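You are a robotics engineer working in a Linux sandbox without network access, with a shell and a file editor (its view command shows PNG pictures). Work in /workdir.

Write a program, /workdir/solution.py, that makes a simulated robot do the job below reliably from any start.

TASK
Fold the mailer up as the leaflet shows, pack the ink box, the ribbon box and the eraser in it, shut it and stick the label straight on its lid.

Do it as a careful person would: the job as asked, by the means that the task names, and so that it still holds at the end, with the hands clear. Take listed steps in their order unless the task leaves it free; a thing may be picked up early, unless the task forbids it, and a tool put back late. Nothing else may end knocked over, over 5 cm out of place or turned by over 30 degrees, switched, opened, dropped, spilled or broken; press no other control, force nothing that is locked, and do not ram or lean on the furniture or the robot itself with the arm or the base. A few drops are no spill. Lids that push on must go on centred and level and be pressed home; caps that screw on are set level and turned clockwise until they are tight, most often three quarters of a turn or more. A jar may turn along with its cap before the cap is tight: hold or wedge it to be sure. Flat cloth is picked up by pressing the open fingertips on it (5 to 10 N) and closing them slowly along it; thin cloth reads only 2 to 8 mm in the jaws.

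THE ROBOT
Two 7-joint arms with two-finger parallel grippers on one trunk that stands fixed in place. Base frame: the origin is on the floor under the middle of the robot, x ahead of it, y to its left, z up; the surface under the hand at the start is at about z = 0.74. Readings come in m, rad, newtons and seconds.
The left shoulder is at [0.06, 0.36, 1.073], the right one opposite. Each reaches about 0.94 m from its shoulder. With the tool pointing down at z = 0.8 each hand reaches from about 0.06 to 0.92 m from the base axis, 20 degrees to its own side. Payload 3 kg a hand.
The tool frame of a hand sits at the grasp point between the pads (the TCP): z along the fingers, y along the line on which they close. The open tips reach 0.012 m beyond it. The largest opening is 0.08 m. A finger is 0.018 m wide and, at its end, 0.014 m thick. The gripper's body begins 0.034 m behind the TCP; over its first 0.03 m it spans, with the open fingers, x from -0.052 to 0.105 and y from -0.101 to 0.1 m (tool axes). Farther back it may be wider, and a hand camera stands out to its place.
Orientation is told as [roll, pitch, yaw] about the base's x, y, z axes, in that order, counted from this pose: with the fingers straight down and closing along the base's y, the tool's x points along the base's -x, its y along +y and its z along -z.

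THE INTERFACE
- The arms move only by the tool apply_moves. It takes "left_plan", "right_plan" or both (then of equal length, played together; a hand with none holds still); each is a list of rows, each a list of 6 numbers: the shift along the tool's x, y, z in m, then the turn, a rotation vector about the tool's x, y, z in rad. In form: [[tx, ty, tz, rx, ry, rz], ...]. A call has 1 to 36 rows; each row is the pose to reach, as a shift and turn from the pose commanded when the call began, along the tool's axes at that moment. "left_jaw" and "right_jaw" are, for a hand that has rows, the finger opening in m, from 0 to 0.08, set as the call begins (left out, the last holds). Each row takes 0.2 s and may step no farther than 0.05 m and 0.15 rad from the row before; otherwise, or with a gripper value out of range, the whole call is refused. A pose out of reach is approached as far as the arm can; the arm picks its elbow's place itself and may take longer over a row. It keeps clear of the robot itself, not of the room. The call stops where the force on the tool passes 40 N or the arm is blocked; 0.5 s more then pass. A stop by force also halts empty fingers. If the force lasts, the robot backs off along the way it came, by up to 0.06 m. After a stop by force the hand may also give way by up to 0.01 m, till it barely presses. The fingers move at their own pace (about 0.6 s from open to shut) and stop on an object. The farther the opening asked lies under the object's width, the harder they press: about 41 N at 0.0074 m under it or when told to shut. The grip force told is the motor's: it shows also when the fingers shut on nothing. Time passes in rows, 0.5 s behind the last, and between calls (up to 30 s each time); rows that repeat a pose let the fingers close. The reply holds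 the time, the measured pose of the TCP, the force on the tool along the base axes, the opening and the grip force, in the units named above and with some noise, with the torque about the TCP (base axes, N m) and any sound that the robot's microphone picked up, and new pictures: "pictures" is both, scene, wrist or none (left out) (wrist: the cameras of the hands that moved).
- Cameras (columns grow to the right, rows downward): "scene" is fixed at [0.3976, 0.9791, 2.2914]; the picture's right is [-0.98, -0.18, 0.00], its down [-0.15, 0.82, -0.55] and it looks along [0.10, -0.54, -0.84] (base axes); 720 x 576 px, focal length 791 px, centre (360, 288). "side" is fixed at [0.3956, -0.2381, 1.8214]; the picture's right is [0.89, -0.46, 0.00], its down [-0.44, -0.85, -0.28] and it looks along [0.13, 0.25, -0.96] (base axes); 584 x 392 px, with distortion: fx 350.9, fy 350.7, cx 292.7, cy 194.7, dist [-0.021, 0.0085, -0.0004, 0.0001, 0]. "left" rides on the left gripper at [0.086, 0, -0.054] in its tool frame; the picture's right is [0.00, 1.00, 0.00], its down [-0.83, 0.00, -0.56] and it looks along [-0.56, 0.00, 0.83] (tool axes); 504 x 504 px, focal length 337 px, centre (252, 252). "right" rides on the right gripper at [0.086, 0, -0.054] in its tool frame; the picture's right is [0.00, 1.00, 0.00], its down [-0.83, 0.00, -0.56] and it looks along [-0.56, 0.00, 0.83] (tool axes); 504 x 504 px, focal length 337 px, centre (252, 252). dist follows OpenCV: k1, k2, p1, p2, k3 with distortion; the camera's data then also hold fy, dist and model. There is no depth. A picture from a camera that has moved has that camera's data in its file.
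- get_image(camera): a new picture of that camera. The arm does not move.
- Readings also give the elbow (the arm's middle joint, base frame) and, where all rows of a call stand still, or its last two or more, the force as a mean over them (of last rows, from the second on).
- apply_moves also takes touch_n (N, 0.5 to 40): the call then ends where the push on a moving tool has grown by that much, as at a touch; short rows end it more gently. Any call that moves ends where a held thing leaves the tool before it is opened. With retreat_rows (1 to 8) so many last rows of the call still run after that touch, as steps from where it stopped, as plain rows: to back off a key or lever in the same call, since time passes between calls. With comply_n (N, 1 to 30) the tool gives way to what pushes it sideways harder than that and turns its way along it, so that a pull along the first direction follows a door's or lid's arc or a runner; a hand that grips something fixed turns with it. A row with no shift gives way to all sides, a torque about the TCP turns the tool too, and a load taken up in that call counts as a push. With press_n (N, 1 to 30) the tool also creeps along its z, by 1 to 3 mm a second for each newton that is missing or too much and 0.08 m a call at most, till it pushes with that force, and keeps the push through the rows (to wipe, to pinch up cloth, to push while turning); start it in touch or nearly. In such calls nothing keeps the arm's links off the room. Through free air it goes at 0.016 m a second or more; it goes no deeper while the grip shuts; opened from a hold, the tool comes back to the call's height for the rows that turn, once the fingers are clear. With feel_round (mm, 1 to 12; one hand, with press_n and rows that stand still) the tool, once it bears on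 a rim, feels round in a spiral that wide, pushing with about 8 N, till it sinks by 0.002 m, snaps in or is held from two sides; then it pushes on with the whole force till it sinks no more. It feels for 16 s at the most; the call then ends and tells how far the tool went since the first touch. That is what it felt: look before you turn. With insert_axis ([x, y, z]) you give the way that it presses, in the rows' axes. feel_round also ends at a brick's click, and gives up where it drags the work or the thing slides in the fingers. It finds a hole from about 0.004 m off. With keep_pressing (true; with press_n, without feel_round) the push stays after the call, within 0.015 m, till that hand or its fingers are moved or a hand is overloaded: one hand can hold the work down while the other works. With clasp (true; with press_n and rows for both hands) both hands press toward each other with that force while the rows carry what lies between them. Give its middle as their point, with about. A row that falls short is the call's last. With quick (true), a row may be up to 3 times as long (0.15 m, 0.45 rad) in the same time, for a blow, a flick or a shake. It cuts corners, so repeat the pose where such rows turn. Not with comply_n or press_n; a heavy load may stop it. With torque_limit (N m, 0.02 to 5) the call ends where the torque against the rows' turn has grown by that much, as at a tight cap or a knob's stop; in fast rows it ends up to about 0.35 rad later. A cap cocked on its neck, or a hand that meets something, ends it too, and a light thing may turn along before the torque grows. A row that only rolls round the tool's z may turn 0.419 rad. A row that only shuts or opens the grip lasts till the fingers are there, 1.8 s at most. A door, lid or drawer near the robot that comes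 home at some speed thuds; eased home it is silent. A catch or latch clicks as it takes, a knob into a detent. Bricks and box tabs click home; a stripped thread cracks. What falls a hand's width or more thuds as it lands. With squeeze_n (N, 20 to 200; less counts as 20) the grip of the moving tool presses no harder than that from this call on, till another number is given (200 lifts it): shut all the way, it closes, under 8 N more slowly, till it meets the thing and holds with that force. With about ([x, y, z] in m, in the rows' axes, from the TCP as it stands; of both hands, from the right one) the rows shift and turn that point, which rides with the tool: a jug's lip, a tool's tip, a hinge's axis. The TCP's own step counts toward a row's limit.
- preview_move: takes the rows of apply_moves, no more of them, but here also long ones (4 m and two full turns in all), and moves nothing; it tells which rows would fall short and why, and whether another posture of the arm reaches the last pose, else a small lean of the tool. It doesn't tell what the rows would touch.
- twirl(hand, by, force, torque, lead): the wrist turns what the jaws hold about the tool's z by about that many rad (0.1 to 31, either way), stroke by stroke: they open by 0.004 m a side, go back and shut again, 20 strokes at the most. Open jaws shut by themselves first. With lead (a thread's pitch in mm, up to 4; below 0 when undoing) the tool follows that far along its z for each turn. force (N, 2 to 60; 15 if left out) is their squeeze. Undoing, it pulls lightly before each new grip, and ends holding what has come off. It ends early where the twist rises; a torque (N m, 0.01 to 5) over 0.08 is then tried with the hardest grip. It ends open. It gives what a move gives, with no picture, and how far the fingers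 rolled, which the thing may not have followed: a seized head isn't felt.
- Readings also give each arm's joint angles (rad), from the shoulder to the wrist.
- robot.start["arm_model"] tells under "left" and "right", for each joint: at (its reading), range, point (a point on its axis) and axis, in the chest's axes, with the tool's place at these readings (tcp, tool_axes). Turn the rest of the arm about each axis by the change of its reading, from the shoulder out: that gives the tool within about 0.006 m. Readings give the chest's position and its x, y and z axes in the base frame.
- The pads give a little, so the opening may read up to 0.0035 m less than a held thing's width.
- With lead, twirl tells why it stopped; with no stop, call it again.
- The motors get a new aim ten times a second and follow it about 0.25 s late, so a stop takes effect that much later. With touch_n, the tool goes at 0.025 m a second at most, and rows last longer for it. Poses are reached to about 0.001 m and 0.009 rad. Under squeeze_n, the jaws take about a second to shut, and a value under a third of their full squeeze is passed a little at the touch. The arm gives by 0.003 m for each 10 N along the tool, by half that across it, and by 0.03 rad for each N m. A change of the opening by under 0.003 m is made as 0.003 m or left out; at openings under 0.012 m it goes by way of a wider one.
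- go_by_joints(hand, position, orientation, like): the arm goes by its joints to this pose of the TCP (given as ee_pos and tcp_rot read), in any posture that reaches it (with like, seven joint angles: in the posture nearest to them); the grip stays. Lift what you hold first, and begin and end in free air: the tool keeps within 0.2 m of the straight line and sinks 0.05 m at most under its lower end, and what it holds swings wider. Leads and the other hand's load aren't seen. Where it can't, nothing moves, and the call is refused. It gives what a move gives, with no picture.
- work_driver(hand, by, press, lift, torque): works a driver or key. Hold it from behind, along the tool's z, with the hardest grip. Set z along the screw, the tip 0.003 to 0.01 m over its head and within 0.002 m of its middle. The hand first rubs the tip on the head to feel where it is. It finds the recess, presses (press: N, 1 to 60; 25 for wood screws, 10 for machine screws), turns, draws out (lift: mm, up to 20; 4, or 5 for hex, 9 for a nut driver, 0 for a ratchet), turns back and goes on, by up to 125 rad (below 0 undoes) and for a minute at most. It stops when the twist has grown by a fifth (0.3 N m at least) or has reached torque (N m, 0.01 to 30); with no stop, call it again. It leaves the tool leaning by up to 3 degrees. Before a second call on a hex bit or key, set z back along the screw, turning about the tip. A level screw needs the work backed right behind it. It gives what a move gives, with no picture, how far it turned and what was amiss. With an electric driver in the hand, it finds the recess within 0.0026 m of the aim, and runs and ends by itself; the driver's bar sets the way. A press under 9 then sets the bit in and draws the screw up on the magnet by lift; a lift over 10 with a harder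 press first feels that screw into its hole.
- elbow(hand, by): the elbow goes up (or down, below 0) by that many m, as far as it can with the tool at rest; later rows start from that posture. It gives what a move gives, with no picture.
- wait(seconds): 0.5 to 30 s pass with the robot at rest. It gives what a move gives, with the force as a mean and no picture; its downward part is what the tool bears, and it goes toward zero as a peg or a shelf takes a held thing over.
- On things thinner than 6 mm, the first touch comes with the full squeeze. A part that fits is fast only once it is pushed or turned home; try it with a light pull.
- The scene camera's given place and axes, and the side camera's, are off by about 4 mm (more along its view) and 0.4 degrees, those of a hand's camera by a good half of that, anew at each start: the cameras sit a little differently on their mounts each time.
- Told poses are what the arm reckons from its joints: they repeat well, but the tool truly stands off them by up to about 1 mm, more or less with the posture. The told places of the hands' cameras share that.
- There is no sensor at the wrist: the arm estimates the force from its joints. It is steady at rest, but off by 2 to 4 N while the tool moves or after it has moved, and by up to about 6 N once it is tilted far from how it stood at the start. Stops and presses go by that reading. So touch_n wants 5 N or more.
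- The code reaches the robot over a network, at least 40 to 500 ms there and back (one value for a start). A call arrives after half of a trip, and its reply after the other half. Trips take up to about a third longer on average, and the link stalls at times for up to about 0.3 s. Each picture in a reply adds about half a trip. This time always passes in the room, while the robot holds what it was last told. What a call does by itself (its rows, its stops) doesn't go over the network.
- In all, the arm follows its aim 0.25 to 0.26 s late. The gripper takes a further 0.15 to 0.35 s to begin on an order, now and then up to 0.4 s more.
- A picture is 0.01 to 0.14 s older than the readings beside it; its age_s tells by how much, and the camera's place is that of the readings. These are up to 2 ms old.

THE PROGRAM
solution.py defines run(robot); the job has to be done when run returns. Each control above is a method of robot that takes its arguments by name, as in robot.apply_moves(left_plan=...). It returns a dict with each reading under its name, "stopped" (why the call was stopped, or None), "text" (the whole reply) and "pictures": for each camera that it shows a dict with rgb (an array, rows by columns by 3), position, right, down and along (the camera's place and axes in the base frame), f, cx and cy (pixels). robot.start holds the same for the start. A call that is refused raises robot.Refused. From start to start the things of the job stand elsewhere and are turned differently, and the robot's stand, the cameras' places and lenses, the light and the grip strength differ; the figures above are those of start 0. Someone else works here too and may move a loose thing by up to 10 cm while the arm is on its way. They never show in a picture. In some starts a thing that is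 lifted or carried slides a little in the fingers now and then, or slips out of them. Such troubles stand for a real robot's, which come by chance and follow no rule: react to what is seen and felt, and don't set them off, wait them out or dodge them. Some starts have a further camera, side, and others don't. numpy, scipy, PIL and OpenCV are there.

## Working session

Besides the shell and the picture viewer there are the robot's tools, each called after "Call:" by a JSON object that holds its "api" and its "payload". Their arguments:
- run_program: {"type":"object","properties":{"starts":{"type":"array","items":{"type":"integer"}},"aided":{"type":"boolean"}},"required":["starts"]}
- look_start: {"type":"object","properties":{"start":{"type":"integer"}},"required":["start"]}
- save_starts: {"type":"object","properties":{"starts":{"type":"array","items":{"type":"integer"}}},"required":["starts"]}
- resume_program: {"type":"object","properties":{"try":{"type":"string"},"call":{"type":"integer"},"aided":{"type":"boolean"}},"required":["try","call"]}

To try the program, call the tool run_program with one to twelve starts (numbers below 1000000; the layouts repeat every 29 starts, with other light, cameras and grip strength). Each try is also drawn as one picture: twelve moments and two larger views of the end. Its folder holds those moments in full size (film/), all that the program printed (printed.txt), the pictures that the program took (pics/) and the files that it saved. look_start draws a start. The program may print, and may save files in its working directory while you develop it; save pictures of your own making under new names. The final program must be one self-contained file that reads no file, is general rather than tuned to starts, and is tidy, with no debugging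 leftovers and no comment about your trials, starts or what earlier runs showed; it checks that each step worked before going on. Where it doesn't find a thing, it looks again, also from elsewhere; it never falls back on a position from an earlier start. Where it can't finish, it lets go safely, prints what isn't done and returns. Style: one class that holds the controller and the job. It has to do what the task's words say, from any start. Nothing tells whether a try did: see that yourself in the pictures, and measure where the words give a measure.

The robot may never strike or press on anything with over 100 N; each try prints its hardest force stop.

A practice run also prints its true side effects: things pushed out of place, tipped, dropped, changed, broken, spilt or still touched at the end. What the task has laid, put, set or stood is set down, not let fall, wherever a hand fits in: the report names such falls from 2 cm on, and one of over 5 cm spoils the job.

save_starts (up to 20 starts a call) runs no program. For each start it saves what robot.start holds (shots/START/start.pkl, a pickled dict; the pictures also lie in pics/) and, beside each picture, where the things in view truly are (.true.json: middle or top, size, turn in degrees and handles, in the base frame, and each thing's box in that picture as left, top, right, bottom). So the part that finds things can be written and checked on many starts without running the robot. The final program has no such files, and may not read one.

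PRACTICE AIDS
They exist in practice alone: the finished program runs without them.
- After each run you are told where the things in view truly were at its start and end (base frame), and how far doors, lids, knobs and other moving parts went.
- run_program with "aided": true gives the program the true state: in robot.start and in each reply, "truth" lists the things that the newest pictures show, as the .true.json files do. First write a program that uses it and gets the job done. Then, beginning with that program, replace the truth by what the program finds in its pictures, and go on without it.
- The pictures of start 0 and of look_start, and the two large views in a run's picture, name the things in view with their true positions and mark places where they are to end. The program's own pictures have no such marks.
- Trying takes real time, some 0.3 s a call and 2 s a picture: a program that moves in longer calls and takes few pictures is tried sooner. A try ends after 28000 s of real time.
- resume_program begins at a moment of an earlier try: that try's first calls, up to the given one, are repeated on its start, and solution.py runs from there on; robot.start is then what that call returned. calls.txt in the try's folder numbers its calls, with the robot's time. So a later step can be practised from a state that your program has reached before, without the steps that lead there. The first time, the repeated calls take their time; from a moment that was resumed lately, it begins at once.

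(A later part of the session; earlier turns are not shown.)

```bash
cd /workdir; cat src/d_table.py src/g_job.py
```

```text
    # ---------------------------------------------------------------- the table

    @staticmethod
    def cells(points):
        """The map's column and row at these points."""
        return (np.asarray(points)[..., 1::-1] - GRID[0, 0, 1::-1]) / CELL

    def lookup(self, chart, points):
        column, row = np.moveaxis(np.round(self.cells(points)).astype(int), -1, 0)
        return chart[row.clip(0, chart.shape[0] - 1), column.clip(0, chart.shape[1] - 1)]

    @staticmethod
    def distances(mask):
        """The distance of each cell from the mask, negative inside it."""
        mask = np.uint8(mask)
        return CELL * (cv2.distanceTransform(1 - mask, cv2.DIST_L2, 5) - cv2.distanceTransform(mask, cv2.DIST_L2, 5))

    def footprint(self, places):
        """The cells that the flat blank covers in any of these frames."""
        mask = np.zeros(GRID.shape[:2], np.uint8)
        for place in places:
            for name in PANELS:
                self.paint(mask, self.cells(self.panel_corners({name: place}, name, 0)))
        return mask

    def item_outline(self, item):
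        length, width, _ = ITEMS[item]
        return apply(self.items[item], corners(np.linspace(-length, length, 5) / 2, np.linspace(-width, width, 3) / 2, [0]))

    def overview(self, shift=0):
        """Views of the whole table from above."""
        views = []
        for x, y, lean in ((400, 280, -28), (540, 150, -20)):
            for name in HANDS:
                self.travel(name, pose([x, shift - y * SIGN[name], 1250], hand(180, lean), CAMERA), jaw=80)
            views += self.look()
        return views

    def find_blank(self, views):
        """Locates the flat blank anywhere on the table."""
        pixels = [self.project(view, GRID) for view in views]
        seen = sum(self.sample(view['clear'], at) for view, at in zip(views, pixels))
        card = sum(self.sample((2 * view['card'] - 1) * view['clear'], at) for view, at in zip(views, pixels))
        card = (card / np.maximum(seen, 1)).astype(np.float32)
        best, middle = -np.inf, 56
        for yaw in range(0, 360, 4):
            template = self.footprint([flat(*GRID[middle, middle, :2], yaw)])[:2 * middle + 1, :2 * middle + 1]
            score = cv2.filter2D(card, -1, template / template.sum(), borderType=cv2.BORDER_CONSTANT)
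            if score.max() > best:
                best, self.base = score.max(), flat(*GRID.reshape(-1, 3)[score.argmax(), :2], yaw)
        if best < 0.5:
            return False
        for name in HANDS:
            own = [view for view in views if view['hand'] == name]
            frames = self.panel_frames(self.base, self.angle)
            tints = np.concatenate([view['tint'][cv2.erode(self.silhouette(view, frames) & view['clear'],
                                                           np.ones((15, 15), np.uint8)) > 0] for view in own])
            if len(tints) > 500:
                self.brown[name] = np.median(tints, axis=0)
            for view in own:
                view['card'] = self.cardness(view)
        self.fit(views, windows=(12, 12, 8, 8))
        return True

    def chart(self, views):
        """Maps the table's near edge, the distance from things that must not be touched, and the distance
        from where the table is not free."""
        bare = np.zeros(GRID.shape[:2], np.uint8)
        for view in views:
            neutral = np.linalg.norm(cv2.blur(view['tint'], (5, 5)), axis=2) < 0.04
            light = view['light'] / np.median(view['light'][neutral & (view['clear'] > 0)])
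            even = cv2.morphologyEx(np.log(light), cv2.MORPH_GRADIENT, np.ones((3, 3), np.uint8)) < 0.12
            mask = np.uint8(neutral & even & (light > 0.5) & (light < 1.4)) & view['clear']
            _, labels, stats, _ = cv2.connectedComponentsWithStats(cv2.erode(mask, np.ones((5, 5), np.uint8)), connectivity=4)
            mask = np.uint8((stats[:, cv2.CC_STAT_AREA] > 2500)[labels] & (labels > 0))
            bare |= self.sample(cv2.dilate(mask, np.ones((7, 7), np.uint8)), self.project(view, GRID))
        loose = self.footprint([self.base])
        for item in self.items:
            self.paint(loose, self.cells(self.item_outline(item)))
        free = bare | cv2.dilate(loose, np.ones((7, 7), np.uint8))
        share = free[:, abs(GRID[0, :, 1]) < 450].mean(1) - 0.65
        first = np.cumsum(share[GRID[:, 0, 0] < 550][::-1])[::-1].argmax()
        self.edge = GRID[first, 0, 0]
        free[:first + 2] = 1
        blocked = cv2.morphologyEx(1 - free, cv2.MORPH_OPEN, np.ones((4, 4), np.uint8))
        _, regions = cv2.connectedComponents(1 - blocked, connectivity=4)
        blocked = regions != self.lookup(regions, self.base[:3, 3])
        blocked[GRID[..., 0] < 150] = True
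        self.room = self.distances(blocked)
        self.footing = self.distances(blocked | (GRID[..., 0] < self.edge))

    def survey(self):
        """Finds the flat blank, the items and the free table; looks from elsewhere if one is missing."""
        for shift in (0, 90, -90):
            views = self.overview(shift)
            found = {item: self.find_item(views, item) for item in ITEMS}
            if self.find_blank(views) and all(place is not None for place in found.values()):
                self.items, self.label = found, self.spot_label(views)
                return self.chart(views)
        raise RuntimeError('the blank and the three items were not all found')

    def rim(self, places):
        """Points along the flat blank's edge for each of the places (x, y, yaw)."""
        contour = max(cv2.findContours(self.footprint([flat(500, 0, 0)]), cv2.RETR_EXTERNAL, cv2.CHAIN_APPROX_NONE)[0],
                      key=len)[::3, 0]
        return self.spread(GRID[contour[:, 1], contour[:, 0], :2] - (500, 0), places)

    @staticmethod
    def spread(points, places):
        """The mailer's points (x, y) in the world for each of the places (x, y, yaw)."""
        x, y, yaw = np.moveaxis(np.asarray(places, float)[..., None], -2, 0)
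        u, v = np.transpose(points)
        return np.stack([x + u * cos(yaw) - v * sin(yaw), y + u * sin(yaw) + v * cos(yaw)], -1)

    def work_place(self):
        """Where to fold: lid away from the robot, the hands' sweep clear, the front wall on the table."""
        places = corners(np.arange(330, 600, 5), np.arange(-40, 180, 5), [-90])
        zone = np.array(WORK_ZONE + [(-x, y) for x, y in WORK_ZONE[::-1]])
        zone = np.linspace(zone, np.roll(zone, 1, 0), 12).reshape(-1, 2)
        zone = np.r_[zone, 0.8 * zone, 0.6 * zone]
        clearance = self.lookup(self.room, self.spread(zone, places)).min(1)
        cost = (np.maximum(15 - clearance, 0) / 2) ** 2 + (np.maximum(self.edge + 140 - places[:, 0], 0) / 3) ** 2
        cost += (((places[:, :2] - (470, 20)) / (25, 40)) ** 2).sum(1)
        return places[cost.argmin()].astype(float)

    def route(self, goal):
        """Places that take the blank to the goal: slide, turn about its middle, slide."""
        middle = [(0, 45)]
        start = np.array([*self.base[:2, 3], heading(self.base)])
        ends = self.spread(middle, [start, goal])[:, 0]
        pivots = np.r_[ends, corners(np.arange(self.edge + 90, 720, 20), np.arange(-160, 280, 20))]
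        short = wrap(goal[2] - start[2])
        best, lowest = None, np.inf
        for turn in (short, short - 360 * np.sign(short)):
            steps = np.linspace(0, 1, 2 + int(abs(turn) / 5))
            yaws = start[2] + turn * np.r_[np.zeros(12), steps, np.ones(12)]
            centres = np.concatenate([np.linspace(ends[0], pivots, 12, endpoint=False), [pivots] * len(steps),
                                      np.linspace(pivots, ends[1], 13)[1:]]).swapaxes(0, 1)
            routes = np.dstack([centres - self.spread(middle, np.c_[0 * yaws, 0 * yaws, yaws])[:, 0],
                                np.broadcast_to(yaws, centres.shape[:2])])
            clearance = self.lookup(self.room, self.rim(routes)).min(2)
            cost = (np.maximum(25 - clearance, 0) ** 2).sum(1) + 2 * abs(turn)
            cost += np.linalg.norm(np.diff(centres, axis=1), axis=2).sum(1)
            if cost.min() < lowest:
                best, lowest = routes[cost.argmin()], cost.min()
        moving = np.r_[True, abs(np.diff(best, axis=0)).max(1) > 1e-6]
        return best[moving]

    def swept(self, route):
        """The distance from all that the blank and the fingers will pass over."""
        mask = self.footprint([flat(*place) for place in route])
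        self.paint(mask, self.cells(self.spread(LOW_ZONE + [(-x, y) for x, y in LOW_ZONE], route[-1])))
        return self.distances(mask)

    def comfort(self, name, target):
        """How far (mm or degrees) a pose with the fingers about down is from the limits of reach and of the wrist."""
        offset = (apply(target, (0, 0, -WRIST)) - SHOULDER[name])[:2]
        twist = self.twist(name, target) + SIGN[name] * np.degrees(np.arctan2(offset[1], offset[0]))
        return min(795 - np.linalg.norm(offset), np.linalg.norm(offset) - 262, 290 - twist, twist)

    def clearance(self, target):
        """How far the hand's outline is from things that must not be touched; the tray is one, once it stands."""
        outline = apply(target, HAND_OUTLINE)
        beyond = abs(apply(np.linalg.inv(self.base), outline)[:, :2] - (0, 35)) - (115, 90)
        return min(self.lookup(self.room, outline).min(), beyond.max(1).min() if self.angle['back'] > 45 else np.inf)

    def pins(self, route):
        """Fingertip poses in two opposite corners between ear and side flap, and how many places of the route
        they can take the blank through."""
        frames = [flat(*place) for place in route]
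        options = []
        for across, along in ((1, 1), (1, -1), (-1, 1), (-1, -1)):
            choices = {}
            for name in HANDS:
                corner = SIGN[name] * np.array([across, along, 0])
                choices[name] = []
                for azimuth, lean in corners((0, 90, 180, 270), (0, 20)):
                    half = np.array([14, 9, 0] if azimuth % 180 else [9, 14, 0])
                    pin = pose(corner * (137, 53.5, 0) + (0, 0, 1.9), rot('y', -corner[0] * lean)) @ pose(corner * half, hand(azimuth))
                    path = [frame @ pin for frame in frames]
                    margins = [min(self.clearance(target), self.comfort(name, target),
                                   -SIGN[name] * (target[1, 3] - frame[1, 3]) - 20) for target, frame in zip(path, frames)]
                    margins = np.minimum.accumulate(margins)
                    jumps = abs(np.diff([self.twist(name, target) for target in path], prepend=self.twist(name, path[0])))
                    margins[np.cumsum(jumps > 90) > 0] = -1
                    choices[name].append((margins, lean, pin, corner))
            for left in choices['left']:
                for right in choices['right']:
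                    count = int((np.minimum(left[0], right[0]) > 0).sum())
                    ease = min(left[0][max(count - 1, 0)], 40) + min(right[0][max(count - 1, 0)], 40)
                    strain = sum(abs(self.twist(name, frames[count // 2] @ pin) - 150) / 200 + lean
                                 for name, (_, lean, pin, _) in zip(HANDS, (left, right)))
                    options.append((count + ease / 10 - strain, count, {'left': left[2:], 'right': right[2:]}))
        return max((option for option in options if option[1] > 1), key=lambda option: option[0], default=(0, 0, None))[1:]

    def slide_blank(self, route):
        """Cages the blank between two shut fingertips and takes it along the route as far as the arms allow."""
        count, pins = self.pins(route)
        if not count:
            raise RuntimeError('no room to take hold of the blank')
        outside = {name: pose(corner * 9) @ pin for name, (pin, corner) in pins.items()}
        for name in HANDS:
            self.travel(name, self.base @ raised(outside[name], 90), jaw=0)
        expected = self.base
        if self.fit(self.look(), calibrate=True) < 0.5 or np.linalg.norm((self.base - expected)[:2, 3]) > 15:
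            return
        self.settle({name: self.base @ raised(outside[name], 6) for name in HANDS})
        self.move({name: [self.base @ outside[name]] for name in HANDS}, step=1)
        self.move({name: [self.base @ pin] for name, (pin, _) in pins.items()}, step=4)
        frames = [flat(*place) for place in route[1:count]]
        self.move({name: [frame @ pin for frame in frames] for name, (pin, _) in pins.items()}, step=12, turn=3, rest=2)
        self.move({name: [frames[-1] @ outside[name], frames[-1] @ raised(outside[name], 10)] for name in HANDS}, step=6)

    # ---------------------------------------------------------------- the items

    def grip_pose(self, name, item, place, lengthwise=False):
        """The roomiest way to take the item, were it in this place: its margin, the pose and the opening that it will read."""
        length, width, _ = ITEMS[item]
        others = [self.item_outline(other) for other in self.items if other != item]
        options = []
        for azimuth in (0, 180, 90, 270)[:4 if lengthwise and length < 70 else 2]:
            span = length if azimuth % 180 else width
            for shift in (0, 12)[:1 if azimuth % 180 else 2]:
                target = place @ pose([0, 0, 6], hand(azimuth), (-shift, 0, 0))
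                fingers = apply(target, corners((-9, 9), np.array([-1, 1]) * (min(span + 22, 80) / 2 + 14), [0]))
                gap = min(np.linalg.norm((fingers[:, None] - other)[..., :2], axis=2).min() for other in others)
                margin = min(self.clearance(target), self.comfort(name, target), gap - 8, 20)
                options.append((margin - shift / 3 - 6 * (span == length) - abs(self.twist(name, target) - 150) / 60,
                                margin, target, span))
        return max(options, key=lambda option: option[0])[1:]

    def drag(self, name, item):
        """Draws an item that can't be gripped where it lies to where it can, with the shut fingertips on its top."""
        place, options = self.items[item], []
        others = np.array([self.items[other][:3, 3] for other in self.items if other != item])
        for bearing, distance, azimuth in corners(range(0, 360, 30), (50, 80, 110), (90, 180, 270)):
            way = np.array([cos(bearing), sin(bearing), 0])
            turn = rot('z', bearing) @ rot('y', 20) @ hand(azimuth - bearing)
            top = pose(place[:3, 3] - 11 * way + (0, 0, ITEMS[item][2] + 4), turn)
            there = pose(distance * way)
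            margin = min(self.grip_pose(name, item, there @ place)[0], self.lookup(self.footing, (there @ place)[:3, 3]) - 45,
                         *(min(self.comfort(name, end), self.lookup(self.room, apply(end, HAND_OUTLINE)).min())
                           for end in (top, there @ top)),
                         np.linalg.norm(others - place[:3, 3] - (distance + 40) * way, axis=1).min() - 90)
            options.append((margin - distance / 10 - abs(azimuth - 180) / 10, top, there))
        _, top, there = max(options, key=lambda option: option[0])
        self.travel(name, raised(top, 12), height=210, jaw=0)
        self.lead('right')
        self.feel(name, (0, 0, -1), 7, first=11, stiffness=2.5, limit=25)
        self.move({name: [there @ self.aim[name]]}, step=6, rest=2)
        self.lift(name, 70)
        self.items[item] = there @ place

    def pick(self, name, item, lengthwise=False):
        """Takes the item from the table. Returns the hand's pose in the item's frame, or None if it wasn't caught."""
        for _ in range(4):
            if self.grip_pose(name, item, self.items[item], lengthwise)[0] < 3:
                self.drag(name, item)
            _, target, _ = self.grip_pose(name, item, self.items[item], lengthwise)
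            self.travel(name, raised(target, 85), height=210 if self.angle['back'] > 45 else 110, jaw=80)
            expected, found = self.items[item], self.find_item(self.look([name]), item)
            if found is None:
                return None
            self.items[item] = found
            if np.linalg.norm((found - expected)[:2, 3]) < 20:
                break
        _, target, span = self.grip_pose(name, item, self.items[item], lengthwise)
        if abs(wrap(heading(target) - heading(self.aim[name]))) > 20:
            self.travel(name, raised(target, 85))
        self.settle({name: raised(target, 25)}, jaw=min(span + 22, 80))
        if self.move({name: [target]}, step=5, touch_n=7) and self.aim[name][2, 3] > TABLE + 12:
            return None
        self.move({name: [target]}, rest=5, jaw=0)
        return np.linalg.inv(self.items[item]) @ target if self.holds(name, span) else None

    def holds(self, name, span):
        return abs(1000 * self.reading[name + '_opening'] - span) < 7

    def let_go(self, name, play=12):
        """Opens the jaws a little and lifts the hand off."""
        self.move({name: [self.aim[name]]}, rest=4, jaw=min(round(1000 * self.reading[name + '_opening']) + play, 80))
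        self.move({name: [raised(self.aim[name], 70)]}, step=20)

    def park(self, item, swept):
        """Sets an item down where nothing will pass."""
        name = self.packer(item)
        self.withdraw(PARTNER[name])
        grip = self.pick(name, item, lengthwise=True)
        if grip is not None:
            here = self.aim[name]
            spots = GRID[::2, ::2].reshape(-1, 3)
            radius = np.linalg.norm(spots[:, :2] - SHOULDER[name][:2], axis=1)
            cost = np.linalg.norm(spots[:, :2] - here[:2, 3], axis=1) + 2 * np.maximum(abs(radius - 500) - 130, 0)
            cost += 40 * np.maximum(60 - self.lookup(swept, spots), 0) + 40 * np.maximum(65 - self.lookup(self.footing, spots), 0)
            for other in self.items.keys() - {item}:
                cost += 40 * np.maximum(105 - np.linalg.norm(spots[:, :2] - self.items[other][:2, 3], axis=1), 0)
            outline = apply(here, HAND_OUTLINE) - here[:3, 3]
            cost += 20 * np.maximum(20 - self.lookup(self.room, spots[:, None] + outline).min(1), 0)
            ways = np.linspace(here[:3, 3], spots, 10)[1:, :, None]
            blocked = self.lookup(self.room, ways + outline).min((0, 2)) < 0
            best = (cost + 150 * blocked).argmin()
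            there = pose([*spots[best, :2], here[2, 3]], here[:3, :3])
            lift = 90 if blocked[best] else 26
            self.move({name: [raised(here, lift), raised(there, lift), raised(there, 8)]}, step=20)
            self.move({name: [raised(there, 0.5)]}, step=3, touch_n=6)
            self.items[item] = there @ np.linalg.inv(grip)
        self.let_go(name)

    def make_room(self):
        """Clears the items away and brings the blank to the place for folding."""
        goal = None
        for _ in range(10):
            self.survey()
            wanted = self.work_place()
            if goal is None or abs(wanted - goal).max() > 30:
                goal = wanted
            arrived = abs(self.base[:2, 3] - goal[:2]).max() < 10 and abs(wrap(heading(self.base) - goal[2])) < 3
            route = self.route(goal)
            swept = self.swept(route)
            crowding = [item for item in ITEMS if self.lookup(swept, self.item_outline(item)).min() < (0 if arrived else 12)]
            if arrived and not crowding:
                return
            for item in crowding:
                self.attempt(lambda: self.park(item, swept))
            if not crowding:
                self.attempt(lambda: self.slide_blank(route))
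        raise RuntimeError('the blank could not be brought to a clear place')


    # ---------------------------------------------------------------- the job

    def ensure(self, step, check, tries=4):
        """Does a step, and does it again until the check finds that it has worked."""
        for _ in range(tries):
            self.attempt(step)
            worked = self.attempt(check)
            if worked or worked is None and check():
                return
        raise RuntimeError('the step did not work')

    def attempt(self, action):
        """What the action returns, or None after trouble."""
        try:
            return action()
        except RuntimeError as trouble:
            return self.recover(trouble)

    def prepare(self):
        self.make_room()
        if not (self.attempt(self.calibrate) or self.calibrate()):
            raise RuntimeError('the blank does not look as it should')

    def raise_walls(self):
        flaps = ['lid', 'tuck']
        self.ensure(self.fold_front, lambda: self.inspect({'front': 68}) < 20)
        self.ensure(self.fold_back, lambda: self.inspect({'back': 60}, ['front', *flaps]) < 15)
        self.ensure(self.crease_front, lambda: self.inspect({'front': 86}, ['back', *flaps, 'left front ear', 'right front ear']) < 7)

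    def turn_ears_in(self):
        for side in HANDS:
            ears = {f'{side} front ear': 75, f'{side} back ear': 75}
            self.ensure(lambda: self.fold_ears(side), lambda: self.inspect(ears, ['front', 'back', 'lid', 'tuck']) < 14)

    def roll_sides(self):
        for side in ('right', 'left'):
            self.ensure(lambda: self.fold_side(side), lambda: self.side_latched(side))

    def pack_items(self):
        for item in ITEMS:
            for _ in range(5):
                self.attempt(lambda: self.pack(item))
                self.locate(item)
                if self.seated(item):
                    break
            if not self.in_tray(item):
                raise RuntimeError(f'the {item} could not be packed')
        self.inspect({}, ['lid', 'tuck'])

    def shut_lid(self):
        self.ensure(self.fold_lid_flaps, lambda: self.inspect({'left wing': 95, 'right wing': 95, 'tuck': 54}, ['lid']) < 12)
        self.ensure(self.shut, lambda: self.inspect({'lid': 90}) < 10)

    def stick_label(self):
        self.ensure(self.peel_label, self.label_held)
        self.lay_label()
        self.ensure(self.rub_label, self.labelled, tries=2)

    def work(self):
        """Does the whole job, or as much of it as can be done."""
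        steps = [self.prepare, self.raise_walls, self.turn_ears_in, self.roll_sides, self.pack_items, self.shut_lid,
                 self.stick_label]
        try:
            while steps:
                steps[0]()
                steps.pop(0)
            for name in HANDS:
                self.withdraw(name)
        except (RuntimeError, self.robot.Refused) as trouble:
            self.recover(trouble)
        print('not done: ' + ', '.join(step.__name__.replace('_', ' ') for step in steps) if steps else 'done')


def run(robot):
    MailerJob(robot).work()
```

```bash
cd /workdir; cat src/c_vision.py src/f_finish.py
```

```text
    # ---------------------------------------------------------------- seeing

    def camera(self, view):
        """The calibrated pose of the camera that took the picture."""
        return view['told'] @ self.mount[view['hand']]

    def project(self, view, points):
        local = apply(np.linalg.inv(self.camera(view)), points)
        return view['f'] * local[..., :2] / np.maximum(local[..., 2:], 1) + (view['cx'], view['cy']) - PIXEL

    @staticmethod
    def sample(image, pixels, outside=0):
        pixels = pixels.astype(np.float32)
        return cv2.remap(image, pixels[..., 0], pixels[..., 1], cv2.INTER_LINEAR, borderValue=outside)

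    @staticmethod
    def paint(image, pixels, value=1):
        """Fills the convex hull of the pixels."""
        cv2.fillConvexPoly(image, cv2.convexHull(np.round(16 * pixels.clip(-4000, 4000)).astype(np.int32)), value, shift=4)

    def hand_parts(self, name):
        """The corners of boxes that enclose the hand."""
        half = 500 * self.reading[name + '_opening']
        boxes = [[(-12, 12), (sign * (half - 2), sign * (half + depth)), span]
                 for sign in (-1, 1) for depth, span in ((18, (-20, 2)), (30, (-50, -18)))]
        boxes += [[(-30, 30), (-105, 105), (-115, -44)], [(-55, 108), (-22, 22), (-105, -50)],
                  [(-55, 55), (-55, 55), (-280, -115)]]
        return [apply(self.measured(name), corners(*box)) for box in boxes]

    def develop(self, name, picture):
        """A picture with its camera, its colours relative to the table's, and where no hand hides the view."""
        axes = np.array([picture['right'], picture['down'], picture['along']]).T
        view = {'hand': name, 'told': pose(1000 * np.array(picture['position']), Rotation.from_matrix(axes).as_matrix()),
                'f': picture['f'], 'cx': picture['cx'], 'cy': picture['cy']}
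        hidden = np.zeros(picture['rgb'].shape[:2], np.uint8)
        ahead = np.linalg.inv(view['told'])
        for owner in HANDS:
            for part in self.hand_parts(owner)[:4 if owner == name else None]:
                if apply(ahead, part)[:, 2].min() > 5:
                    self.paint(hidden, self.project(view, part))
        view['clear'] = 1 - cv2.dilate(hidden, np.ones((9, 9), np.uint8))
        rgb = cv2.GaussianBlur(picture['rgb'].astype(np.float32), (0, 0), 0.7) + 2
        if name not in self.grey:
            pixels = self.project(view, GRID[(abs(GRID[..., 0] - 550) < 150) & (abs(GRID[..., 1]) < 500)][None])
            colours = self.sample(rgb, pixels)[self.sample(view['clear'], pixels) > 0]
            shares = colours / colours.sum(1, keepdims=True)
            grey = np.full(3, 1 / 3)
            for width in (0.07, 0.04, 0.02, 0.02):
                grey = np.median(shares[np.linalg.norm(shares - grey, axis=1) < width], axis=0)
            self.grey[name] = 3 * grey
        rgb /= self.grey[name].astype(np.float32)
        view['light'] = rgb.mean(2)
        view['level'] = np.median(view['light'])
        red, green, blue = np.moveaxis(rgb / view['light'][..., None], 2, 0)
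        view['tint'] = np.dstack([(red - blue) / 2, (red + blue) / 2 - green])
        view['card'] = self.cardness(view)
        return view

    def look(self, names=HANDS):
        """Fresh views from these hands."""
        self.reading = self.robot.apply_moves(**{name + '_plan': [[0.0] * 6] for name in names}, pictures='wrist')
        return [self.develop(name, self.reading['pictures'][name]) for name in names]

    def cardness(self, view):
        """From 0 to 1: how much each pixel has the card's colour."""
        brown = self.brown[view['hand']]
        share = view['tint'] @ brown / (brown @ brown)
        aside = np.linalg.norm(view['tint'] - share[..., None] * brown, axis=2)
        return (np.clip((share - 0.3) / 0.4, 0, 1) * (aside < 0.1) * (share < 1.9)).astype(np.float32)

    @staticmethod
    def panel_frames(base, angle):
        frames = {'base': base}
        for name in HINGES:
            parent, (x, y), hinge, _ = PANELS[name]
            point = (x * hinge, y * hinge, CARD / 2)
            frames[name] = frames[parent] @ pose(point, spin(np.radians(angle[name]) * np.array([y, -x, 0])), point)
        return frames

    @staticmethod
    def panel_corners(frames, name, height):
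        outline = PANELS[name][3]
        return apply(frames[name], np.c_[outline, np.full(len(outline), height)])

    def silhouette(self, view, frames):
        mask = np.zeros_like(view['clear'])
        for name in frames:
            self.paint(mask, self.project(view, np.r_[self.panel_corners(frames, name, 0),
                                                      self.panel_corners(frames, name, CARD)]))
        return mask

    def outline_errors(self, view, frames, window):
        """Points on the model's outline, their panels, how far the card's edge is seen outside them (px),
        and how they move in that direction (px per mm)."""
        points, normals, owners = [], [], []
        for name in frames:
            outline = self.panel_corners(frames, name, CARD / 2)
            pixels = self.project(view, outline)
            edges = np.roll(pixels, -1, 0) - pixels
            lengths = np.linalg.norm(edges, axis=1) + 1e-9
            outward = edges[:, ::-1] * [1, -1] / lengths[:, None]
            outward *= np.sign(((pixels - pixels.mean(0)) * outward).sum())
            for a, b, normal, length in zip(outline, np.roll(outline, -1, 0), outward, lengths):
                count = int(min(length, np.linalg.norm(b - a)) / 4)
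                points.append(a + (np.arange(count)[:, None] + 0.5) / max(count, 1) * (b - a))
                normals += [normal] * count
                owners += [name] * count
        points, normals, owners = np.concatenate(points), np.array(normals), np.array(owners)
        pixels = self.project(view, points)
        slopes = np.stack([((self.project(view, points + 0.01 * step) - pixels) * normals).sum(1) * 100
                           for step in np.eye(3)], 1)
        thickness = abs((slopes * [frames[name][:3, 2] for name in owners]).sum(1)) * CARD / 2
        offsets = np.arange(-window, window) + 0.5
        lines = pixels[:, None] + (thickness[:, None] + offsets)[..., None] * normals[:, None]
        expected = self.sample(self.silhouette(view, frames), lines)
        keep = ((expected == (offsets < 0)) | (abs(offsets) < 2)).all(1) & self.sample(view['clear'], lines).all(1)
        errors = self.sample(view['card'], lines).sum(1) - window
        return points[keep], owners[keep], errors[keep], slopes[keep]

    def fit(self, views, loose=(), calibrate=False, windows=(16, 16, 10, 10, 6, 6, 4, 4, 4)):
        """Fits the mailer's place, the `loose` hinges and, if asked, the cameras' mounts to the card's outline.
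        Returns the share of the outline that agrees."""
        loose = list(loose)
        spreads = np.array([30, 30, 0.2] + [0.3] * len(loose) + ([3] * 3 + [0.005] * 3) * 2 * calibrate)
        carried = {name: [name] for name in PANELS}
        for name in HINGES[::-1]:
            carried[PANELS[name][0]] += carried[name]
        total = np.zeros(len(spreads))
        if calibrate:
            total[-12:] = np.ravel([[mount[:3, 3], Rotation.from_matrix(mount[:3, :3]).as_rotvec()] for mount in self.mount.values()])
        for window in windows:
            frames = self.panel_frames(self.base, self.angle)
            blocks, errors = [], []
            for view in views:
                points, owners, error, slopes = self.outline_errors(view, frames, window)
                block = np.zeros((len(points), len(spreads)))
                block[:, :2] = slopes[:, :2]
                block[:, 2] = np.cross(points - self.base[:3, 3], slopes)[:, 2]
                for column, name in enumerate(loose, 3):
                    _, (x, y), hinge, _ = PANELS[name]
                    arms = points - apply(frames[name], (x * hinge, y * hinge, CARD / 2))
                    block[:, column] = (np.cross(arms, slopes) @ frames[name][:3, :3] @ (y, -x, 0)
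                                        * np.isin(owners, carried[name]))
                if calibrate:
                    camera, first = self.camera(view), 3 + len(loose) + 6 * HANDS.index(view['hand'])
                    block[:, first:first + 3] = -slopes @ camera[:3, :3]
                    block[:, first + 3:first + 6] = -np.cross(points - camera[:3, 3], slopes) @ camera[:3, :3]
                blocks.append(block)
                errors.append(error)
            block, errors = np.concatenate(blocks), np.concatenate(errors)
            weights = 0.2 / (1 + (errors / (0.3 * window)) ** 2) ** (2 if window < 10 else 0.5)
            change = np.linalg.solve(block.T * weights @ block + np.diag(spreads ** -2.0),
                                     block.T @ (weights * errors) - total / spreads ** 2)
            total += change
            self.base = pose(self.base[:3, 3] + [*change[:2], 0], spin([0, 0, change[2]]) @ self.base[:3, :3])
            for name, step in zip(loose, change[3:]):
                self.angle[name] += np.degrees(step)
            for name, step in zip(HANDS, change[3 + len(loose):].reshape(-1, 6)):
                self.mount[name] = self.mount[name] @ pose(step[:3], spin(step[3:]))
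        return np.mean(abs(errors) < 2) if len(errors) > 30 else 0.0

    def overlap(self, views, place, angle):
        """How well the model covers the card in the views, were it in this place and these hinges changed."""
        frames = self.panel_frames(place, {**self.angle, **angle})
        return sum((2 * view['card'][self.silhouette(view, frames) & view['clear'] > 0] - 1).sum() for view in views)

    def find_item(self, views, item):
        """The item's frame, from the outline of its colour in the view that shows it best, or None."""
        length, width, height = ITEMS[item]
        block = corners((-length / 2, length / 2), (-width / 2, width / 2), (0, height))
        directions = np.array([cos(np.arange(0, 360, 10)), sin(np.arange(0, 360, 10))])
        best, found = 0.45, None
        for view in views:
            warm, pink = np.moveaxis(view['tint'], 2, 0)
            colour = {'ink box': warm < -0.07, 'ribbon box': (warm > 0.15) & (pink < -0.12),
                      'eraser': (warm > 0.03) & (pink > 0.09)}[item]
            colour = cv2.morphologyEx((colour & (view['light'] > 30)) * view['clear'], cv2.MORPH_OPEN, np.ones((3, 3), np.uint8))
            pale = (view['light'] > 1.45 * view['level']) & (view['card'] < 0.5)
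            mask = cv2.morphologyEx((colour | pale) & view['clear'], cv2.MORPH_OPEN, np.ones((3, 3), np.uint8))
            count, labels = cv2.connectedComponents(cv2.morphologyEx(mask, cv2.MORPH_CLOSE, np.ones((5, 5), np.uint8)))
            votes = np.bincount(labels[colour > 0], minlength=count)[1:]
            for label in [1 + index for index in np.argsort(-votes)[:3] if votes[index] > 80]:
                pixels = np.argwhere(labels == label)[:, ::-1]
                centre = self.ground(view, pixels.mean(0), height)
                if not 100 < centre[0] < 1000 or abs(centre[1]) > 700:
                    continue
                reach = pixels @ directions
                trusted = self.sample(view['clear'], (pixels[reach.argmax(0)] + 3 * directions.T)[None])[0]

                def errors(guess):
                    shown = self.project(view, apply(flat(*guess[:3]), block))
                    return np.r_[((shown @ directions).max(0) - reach.max(0) + guess[3]) * (0.05 + trusted), guess[3]]

                place = flat(*min((least_squares(errors, [*centre[:2], yaw, 0], loss='soft_l1') for yaw in (0, 60, 120)),
                                  key=lambda result: result.cost).x[:3])
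                model, seen = np.zeros_like(mask), np.zeros_like(mask)
                self.paint(model, self.project(view, apply(place, block)))
                self.paint(seen, pixels)
                score = (model & seen).sum() / (model | seen).sum() * trusted.mean()
                if score > best:
                    best, found = score, place
        return found

    def ground(self, view, pixel, height):
        """Where the pixel's ray meets the level `height` above the table."""
        camera = self.camera(view)
        ray = camera[:3, :3] @ [*(pixel + PIXEL - (view['cx'], view['cy'])), view['f']]
        return camera[:3, 3] + ray * (TABLE + height - camera[2, 3]) / ray[2]

    # ---------------------------------------------------------------- packing and shutting

    def carry(self, name, way_in):
        """Takes a held item, low over the table where that is free, to the hand's side of the mailer and along the way in."""
        here, sign = self.aim[name], SIGN[name]
        x, y, z = apply(np.linalg.inv(self.base), here[:3, 3])
        beside = self.base @ pose([250 * sign, 0, z], hand(-90))
        path = [here, pose(apply(self.base, (sign * max(sign * x, 250), y, z)), here[:3, :3]), pose(beside[:3, 3], here[:3, :3])]
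        way = np.linspace([step[:3, 3] for step in path[:-1]], [step[:3, 3] for step in path[1:]], 12)
        path.append(pose(beside[:3, 3], hand(-sign * (self.twist(name, here) + self.twist(name, beside)) / 2)))
        height = 26 if self.lookup(self.room, way[2:]).min() > 60 else 85
        self.move({name: [raised(step, height) for step in (*path, beside)]}, step=30, rest=0)
        self.go(name, *way_in, step=40, rest=2)

    def locate(self, item):
        """Looks into the tray for the item; where it isn't there, looks for it all over the table."""
        name = self.packer(item)
        self.withdraw(PARTNER[name])
        self.travel(name, self.base @ self.viewpoint((0, 10, 0), hand(-90, -20), 310), height=210, jaw=80)
        views = self.look([name])
        self.fit(views, ['lid'])
        for shift in (0, 90, -90, None):
            found = self.find_item(views, item)
            if found is not None:
                self.items[item] = found
                self.mark('%s at %s %.0f' % (item, (np.linalg.inv(self.base) @ found)[:2, 3].round(), heading(np.linalg.inv(self.base) @ found)))
                return
            if shift is not None:
                views = self.overview(shift)
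        raise RuntimeError(f'the {item} was not found')

    def in_tray(self, item):
        return (abs(self.local(self.items[item])[:2, 3]) < (85, 50)).all()

    def seated(self, item):
        """Whether the item lies in its place, clear of where the wings and the tuck flap will go."""
        place = self.local(self.items[item])
        return abs(wrap(heading(place) - 90, 180)) < 15 and (abs(place[:2, 3] - (SLOTS[item][0], 3)) < (12, 9)).all()

    def regrip(self, name, item):
        """Takes an item in the tray by its upper edges. One that lies against a side wall is first pried off it: the jaws
        open with one finger on its top while the other one pushes the wall away."""
        for _ in range(3):
            x, y = self.local(self.items[item])[:2, 3]
            if abs(x) < 41 or item == 'eraser':
                break
            side = np.sign(x)
            self.approach(name, pose([side * min(abs(x), 54), np.clip(y, -15, 20), 34], hand(-90, 0, -6 * side)), height=210, jaw=0)
            self.feel(name, (0, 0, -1), 5, first=8, stiffness=2.5, limit=22)
            self.nudge(name, (-18 * side, 0, 2), jaw=42, step=3, rest=4)
            self.lift(name, 60)
            self.locate(item)
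        place = self.local(self.items[item])
        turn = hand(np.clip(wrap(heading(place) + 90, 180), -12, 12) - 90, 0, -np.clip(place[0, 3] / 4, -12, 12))
        target = pose([place[0, 3], np.clip(place[1, 3], -15, 20), 15], turn)
        self.approach(name, target @ pose([0, 0, -70]), height=210, jaw=ITEMS[item][1] + 9)
        self.go(name, target @ pose([0, 0, -28]), step=15, rest=0)
        self.go(name, target, step=4, touch_n=7)
        self.move({name: [self.aim[name]]}, jaw=0, rest=5)
        return np.linalg.inv(place) @ target if self.holds(name, ITEMS[item][1]) else None

    def packer(self, item):
        return 'left' if self.items[item][1, 3] > self.base[1, 3] else 'right'

    def pack(self, item):
        """Lays the item on the tray's floor: the boxes at its ends, the eraser between them."""
        self.lead('right')
        name, inside = self.packer(item), self.in_tray(item)
        x, roll, height = SLOTS[item]
        self.withdraw(PARTNER[name])
        grip = self.regrip(name, item) if inside else self.pick(name, item)
        if grip is None:
            raise RuntimeError(f'the {item} was not caught')

        def over(across, rise):
            return pose([across, 3, height + rise], hand(-90, 0, roll), (np.linalg.inv(grip)[0, 3], 0, 0))

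        side, clear = SIGN[name], 80 - height + abs(roll) / 4
        if inside:
            self.go(name, raised(self.local(self.aim[name]), 22), over(0.7 * x, 28), step=8)
        else:
            self.carry(name, [over(190 * side, 28), over(150 * side, clear), over(0.7 * x, clear), over(0.7 * x, clear - 1),
                              over(0.7 * x, 30)])
        if not self.holds(name, ITEMS[item][1]):
            raise RuntimeError(f'the {item} has slipped out')
        self.go(name, over(0.8 * x, 12), over(x, 4), over(x, 0), step=4, touch_n=7)
        self.let_go(name, 8)

    @staticmethod
    def on_lid(x, inside, along, turn, at=(0, 0, 0)):
        """A pose by the upright lid: `inside` in front of it and `along` above its hinge."""
        return pose([x, 52 - inside, 58.3 + along], turn, at)

    def pinch_wing(self, side, behind):
        """Sweeps a wing forward from `behind` the upright lid and pinches it flat against the lid."""
        self.lead(side)

        def back(x, inside):
            return self.on_lid(x, inside, 52, hand(25, 60), (-9, 36, 0))

        def astride(x, inside, azimuth, along):
            return self.on_lid(x, inside, along, hand(azimuth, 60), (-9, 0, 0))

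        self.approach(side, pose([200, 80, 230], hand(0, 30)), height=230, jaw=44)
        self.go(side, raised(back(118, -behind), 100), back(110, -behind))
        self.go(side, back(108, -3), step=15, rest=0)
        self.go(side, *[back(*polar(np.interp(angle, [0, 60], [28, 37]), angle, 1.5) + (82, 0)) for angle in range(10, 81, 10)],
                step=10, rest=0)
        self.go(side, self.on_lid(74, 23, 54, hand(25, 60), (-9, 22, 0)), step=5)
        self.go(side, astride(66, 11, 12, 60), jaw=26, step=5, rest=2)
        self.go(side, astride(58, 11, 0, 68), step=5)
        self.go(side, astride(58, 1, 0, 68), jaw=0, rest=4)
        if not 3.2 < 1000 * self.reading[side + '_opening'] < 9:
            raise RuntimeError(f'the {side} wing was not caught')

    def release_wing(self, side):
        self.lead(side)
        self.nudge(side, (0, 0, 3), jaw=30, rest=4)
        self.go(side, *[self.on_lid(x, 1, along, hand(0, 60), (-9, 0, 0)) for x, along in ((70, 68), (125, 100), (150, 140))], step=15)

    def fold_tuck(self):
        """Sweeps the tuck flap forward, only a little past square: its spring is what will keep the lid shut."""
        def finger(angle):
            return self.on_lid(5, *polar(40, angle, 1.5)[::-1] + (0, 99.7), hand(0), (0, 34, 0))

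        def beside(x):
            return self.on_lid(x, -15, 139, hand(0), (0, 34, 0))

        self.go('right', pose([170, -40, 200], hand(0)), pose([170, 110, 200], hand(0)), beside(75), beside(5), jaw=40)
        self.go('right', *map(finger, range(0, 91, 5)), rest=0)
        self.go('right', self.on_lid(5, 12, 92, hand(0)), self.on_lid(5, 12, 88, hand(0)), step=3, rest=2)
        self.go('right', self.on_lid(5, 18, 125, hand(0)), self.on_lid(5, 18, 165, hand(0)))

    def hold_rim(self):
        """The right hand presses the tray down by its side wall, clear of the lid's way."""
        self.lead('right')
        self.approach('right', pose([90, -5, 68], hand(0, 40), (-4, 0, 0)), height=220, jaw=56)
        self.hold_down('right', 19)

    def fold_lid_flaps(self):
        """Creases both wings and the tuck flap. The right hand holds the tray until the left one holds the lid; while
        there is room for its palm in front of the lid, that is the lid's stop."""
        def over_front(y, z):
            return pose([66, y, z], hand(0, 8))

        self.lead('right')
        self.withdraw('left')
        if max(self.angle['tuck'], self.angle['right wing']) < 15:
            self.approach('right', over_front(-51.5, 110), height=200, jaw=50)
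            self.pinch_front('right', over_front(-51.5, 28), 4)
            leave = [over_front(-51.5, 28), over_front(-62, 80)]
        else:
            self.hold_rim()
            leave = [pose([0, 0, rise]) @ self.local(self.measured('right')) for rise in (1, 20)]
        self.pinch_wing('left', 65)
        self.lead('right')
        self.go('right', leave[0], jaw=30, rest=4)
        self.go('right', leave[1], pose([130, -70, 110], hand(0, 8)))
        self.nudge('left', (0, 0, -3), step=1)
        self.fold_tuck()
        self.pinch_wing('right', 15)
        self.release_wing('right')
        self.release_wing('left')
        self.angle['lid'] = -8

    def shut(self):
        """The left jaws straddle lid and tuck flap: the rear finger brings the lid forward, the front one bends the flap
        in behind the front wall and, once it is seen to stay there, the rear one presses the lid home."""
        gap, hinge = 70, np.array([50, 58.3])

        def on_top(lid, along, roll):
            return pose([0, *hinge + polar(along, 90 + lid, 1.5)], rot('x', roll) @ hand(180, 8), (0, gap / 2, 0))

        def on_flap(lid, tuck, clear):
            roll = lid + np.degrees(np.arcsin((29 * sin(tuck) - 1.5 * cos(tuck) + 1.5 + clear) / gap)) - 90
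            point = hinge + polar(99.7, 90 + lid) + polar(29, 90 + lid + tuck, 1.5)
            return pose([0, *point], rot('x', roll) @ hand(180, 8), (0, -gap / 2, 0))

        first = [on_top(lid, np.interp(lid, [0, 52], [87, 82]), np.interp(lid, [25, 52], [-25, -17]))
                 for lid in np.linspace(min(self.angle['lid'], 45) - 7, 52, 10)]
        self.hold_rim()
        self.approach('left', raised(first[0], 60), height=220, jaw=gap)
        self.go('left', *first, step=12)
        self.go('left', *[on_flap(*step) for step in ((52, 57, 0), (53, 70, 1), (55, 85, 1), (56, 100, 1), (56, 112, 0), (58, 117, 0))],
                step=3)
        for step in ((62, 117, -1), (67, 112, -1), (72, 106, -1), (72, 88, 1)):
            self.go('left', on_flap(*step), step=2, rest=2)
        self.go('left', on_top(50, 40, 0), on_top(45, 60, -3), step=6)
        self.angle.update({'left wing': 95, 'right wing': 95})
        views = self.look()
        inside = {'lid': 72, 'tuck': 103}
        states = [inside] + [{'lid': lid, 'tuck': tuck} for lid in (35, 45, 55, 65) for tuck in (45, 60)]
        self.mark('tuck %s' % [int(self.overlap(views, self.base, state)) for state in states])
        if max(states, key=lambda state: self.overlap(views, self.base, state)) is not inside:
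            raise RuntimeError('the tuck flap did not stay behind the front wall')
        self.go('left', on_top(62, 72, -3), *[on_top(lid, 72, -3) for lid in (70, 80, 88, 95)], step=2.5, rest=2)
        self.lift('right', 60)
        self.lift('left', 60)
        self.angle.update({'left wing': 90, 'right wing': 90, 'tuck': 90})
```

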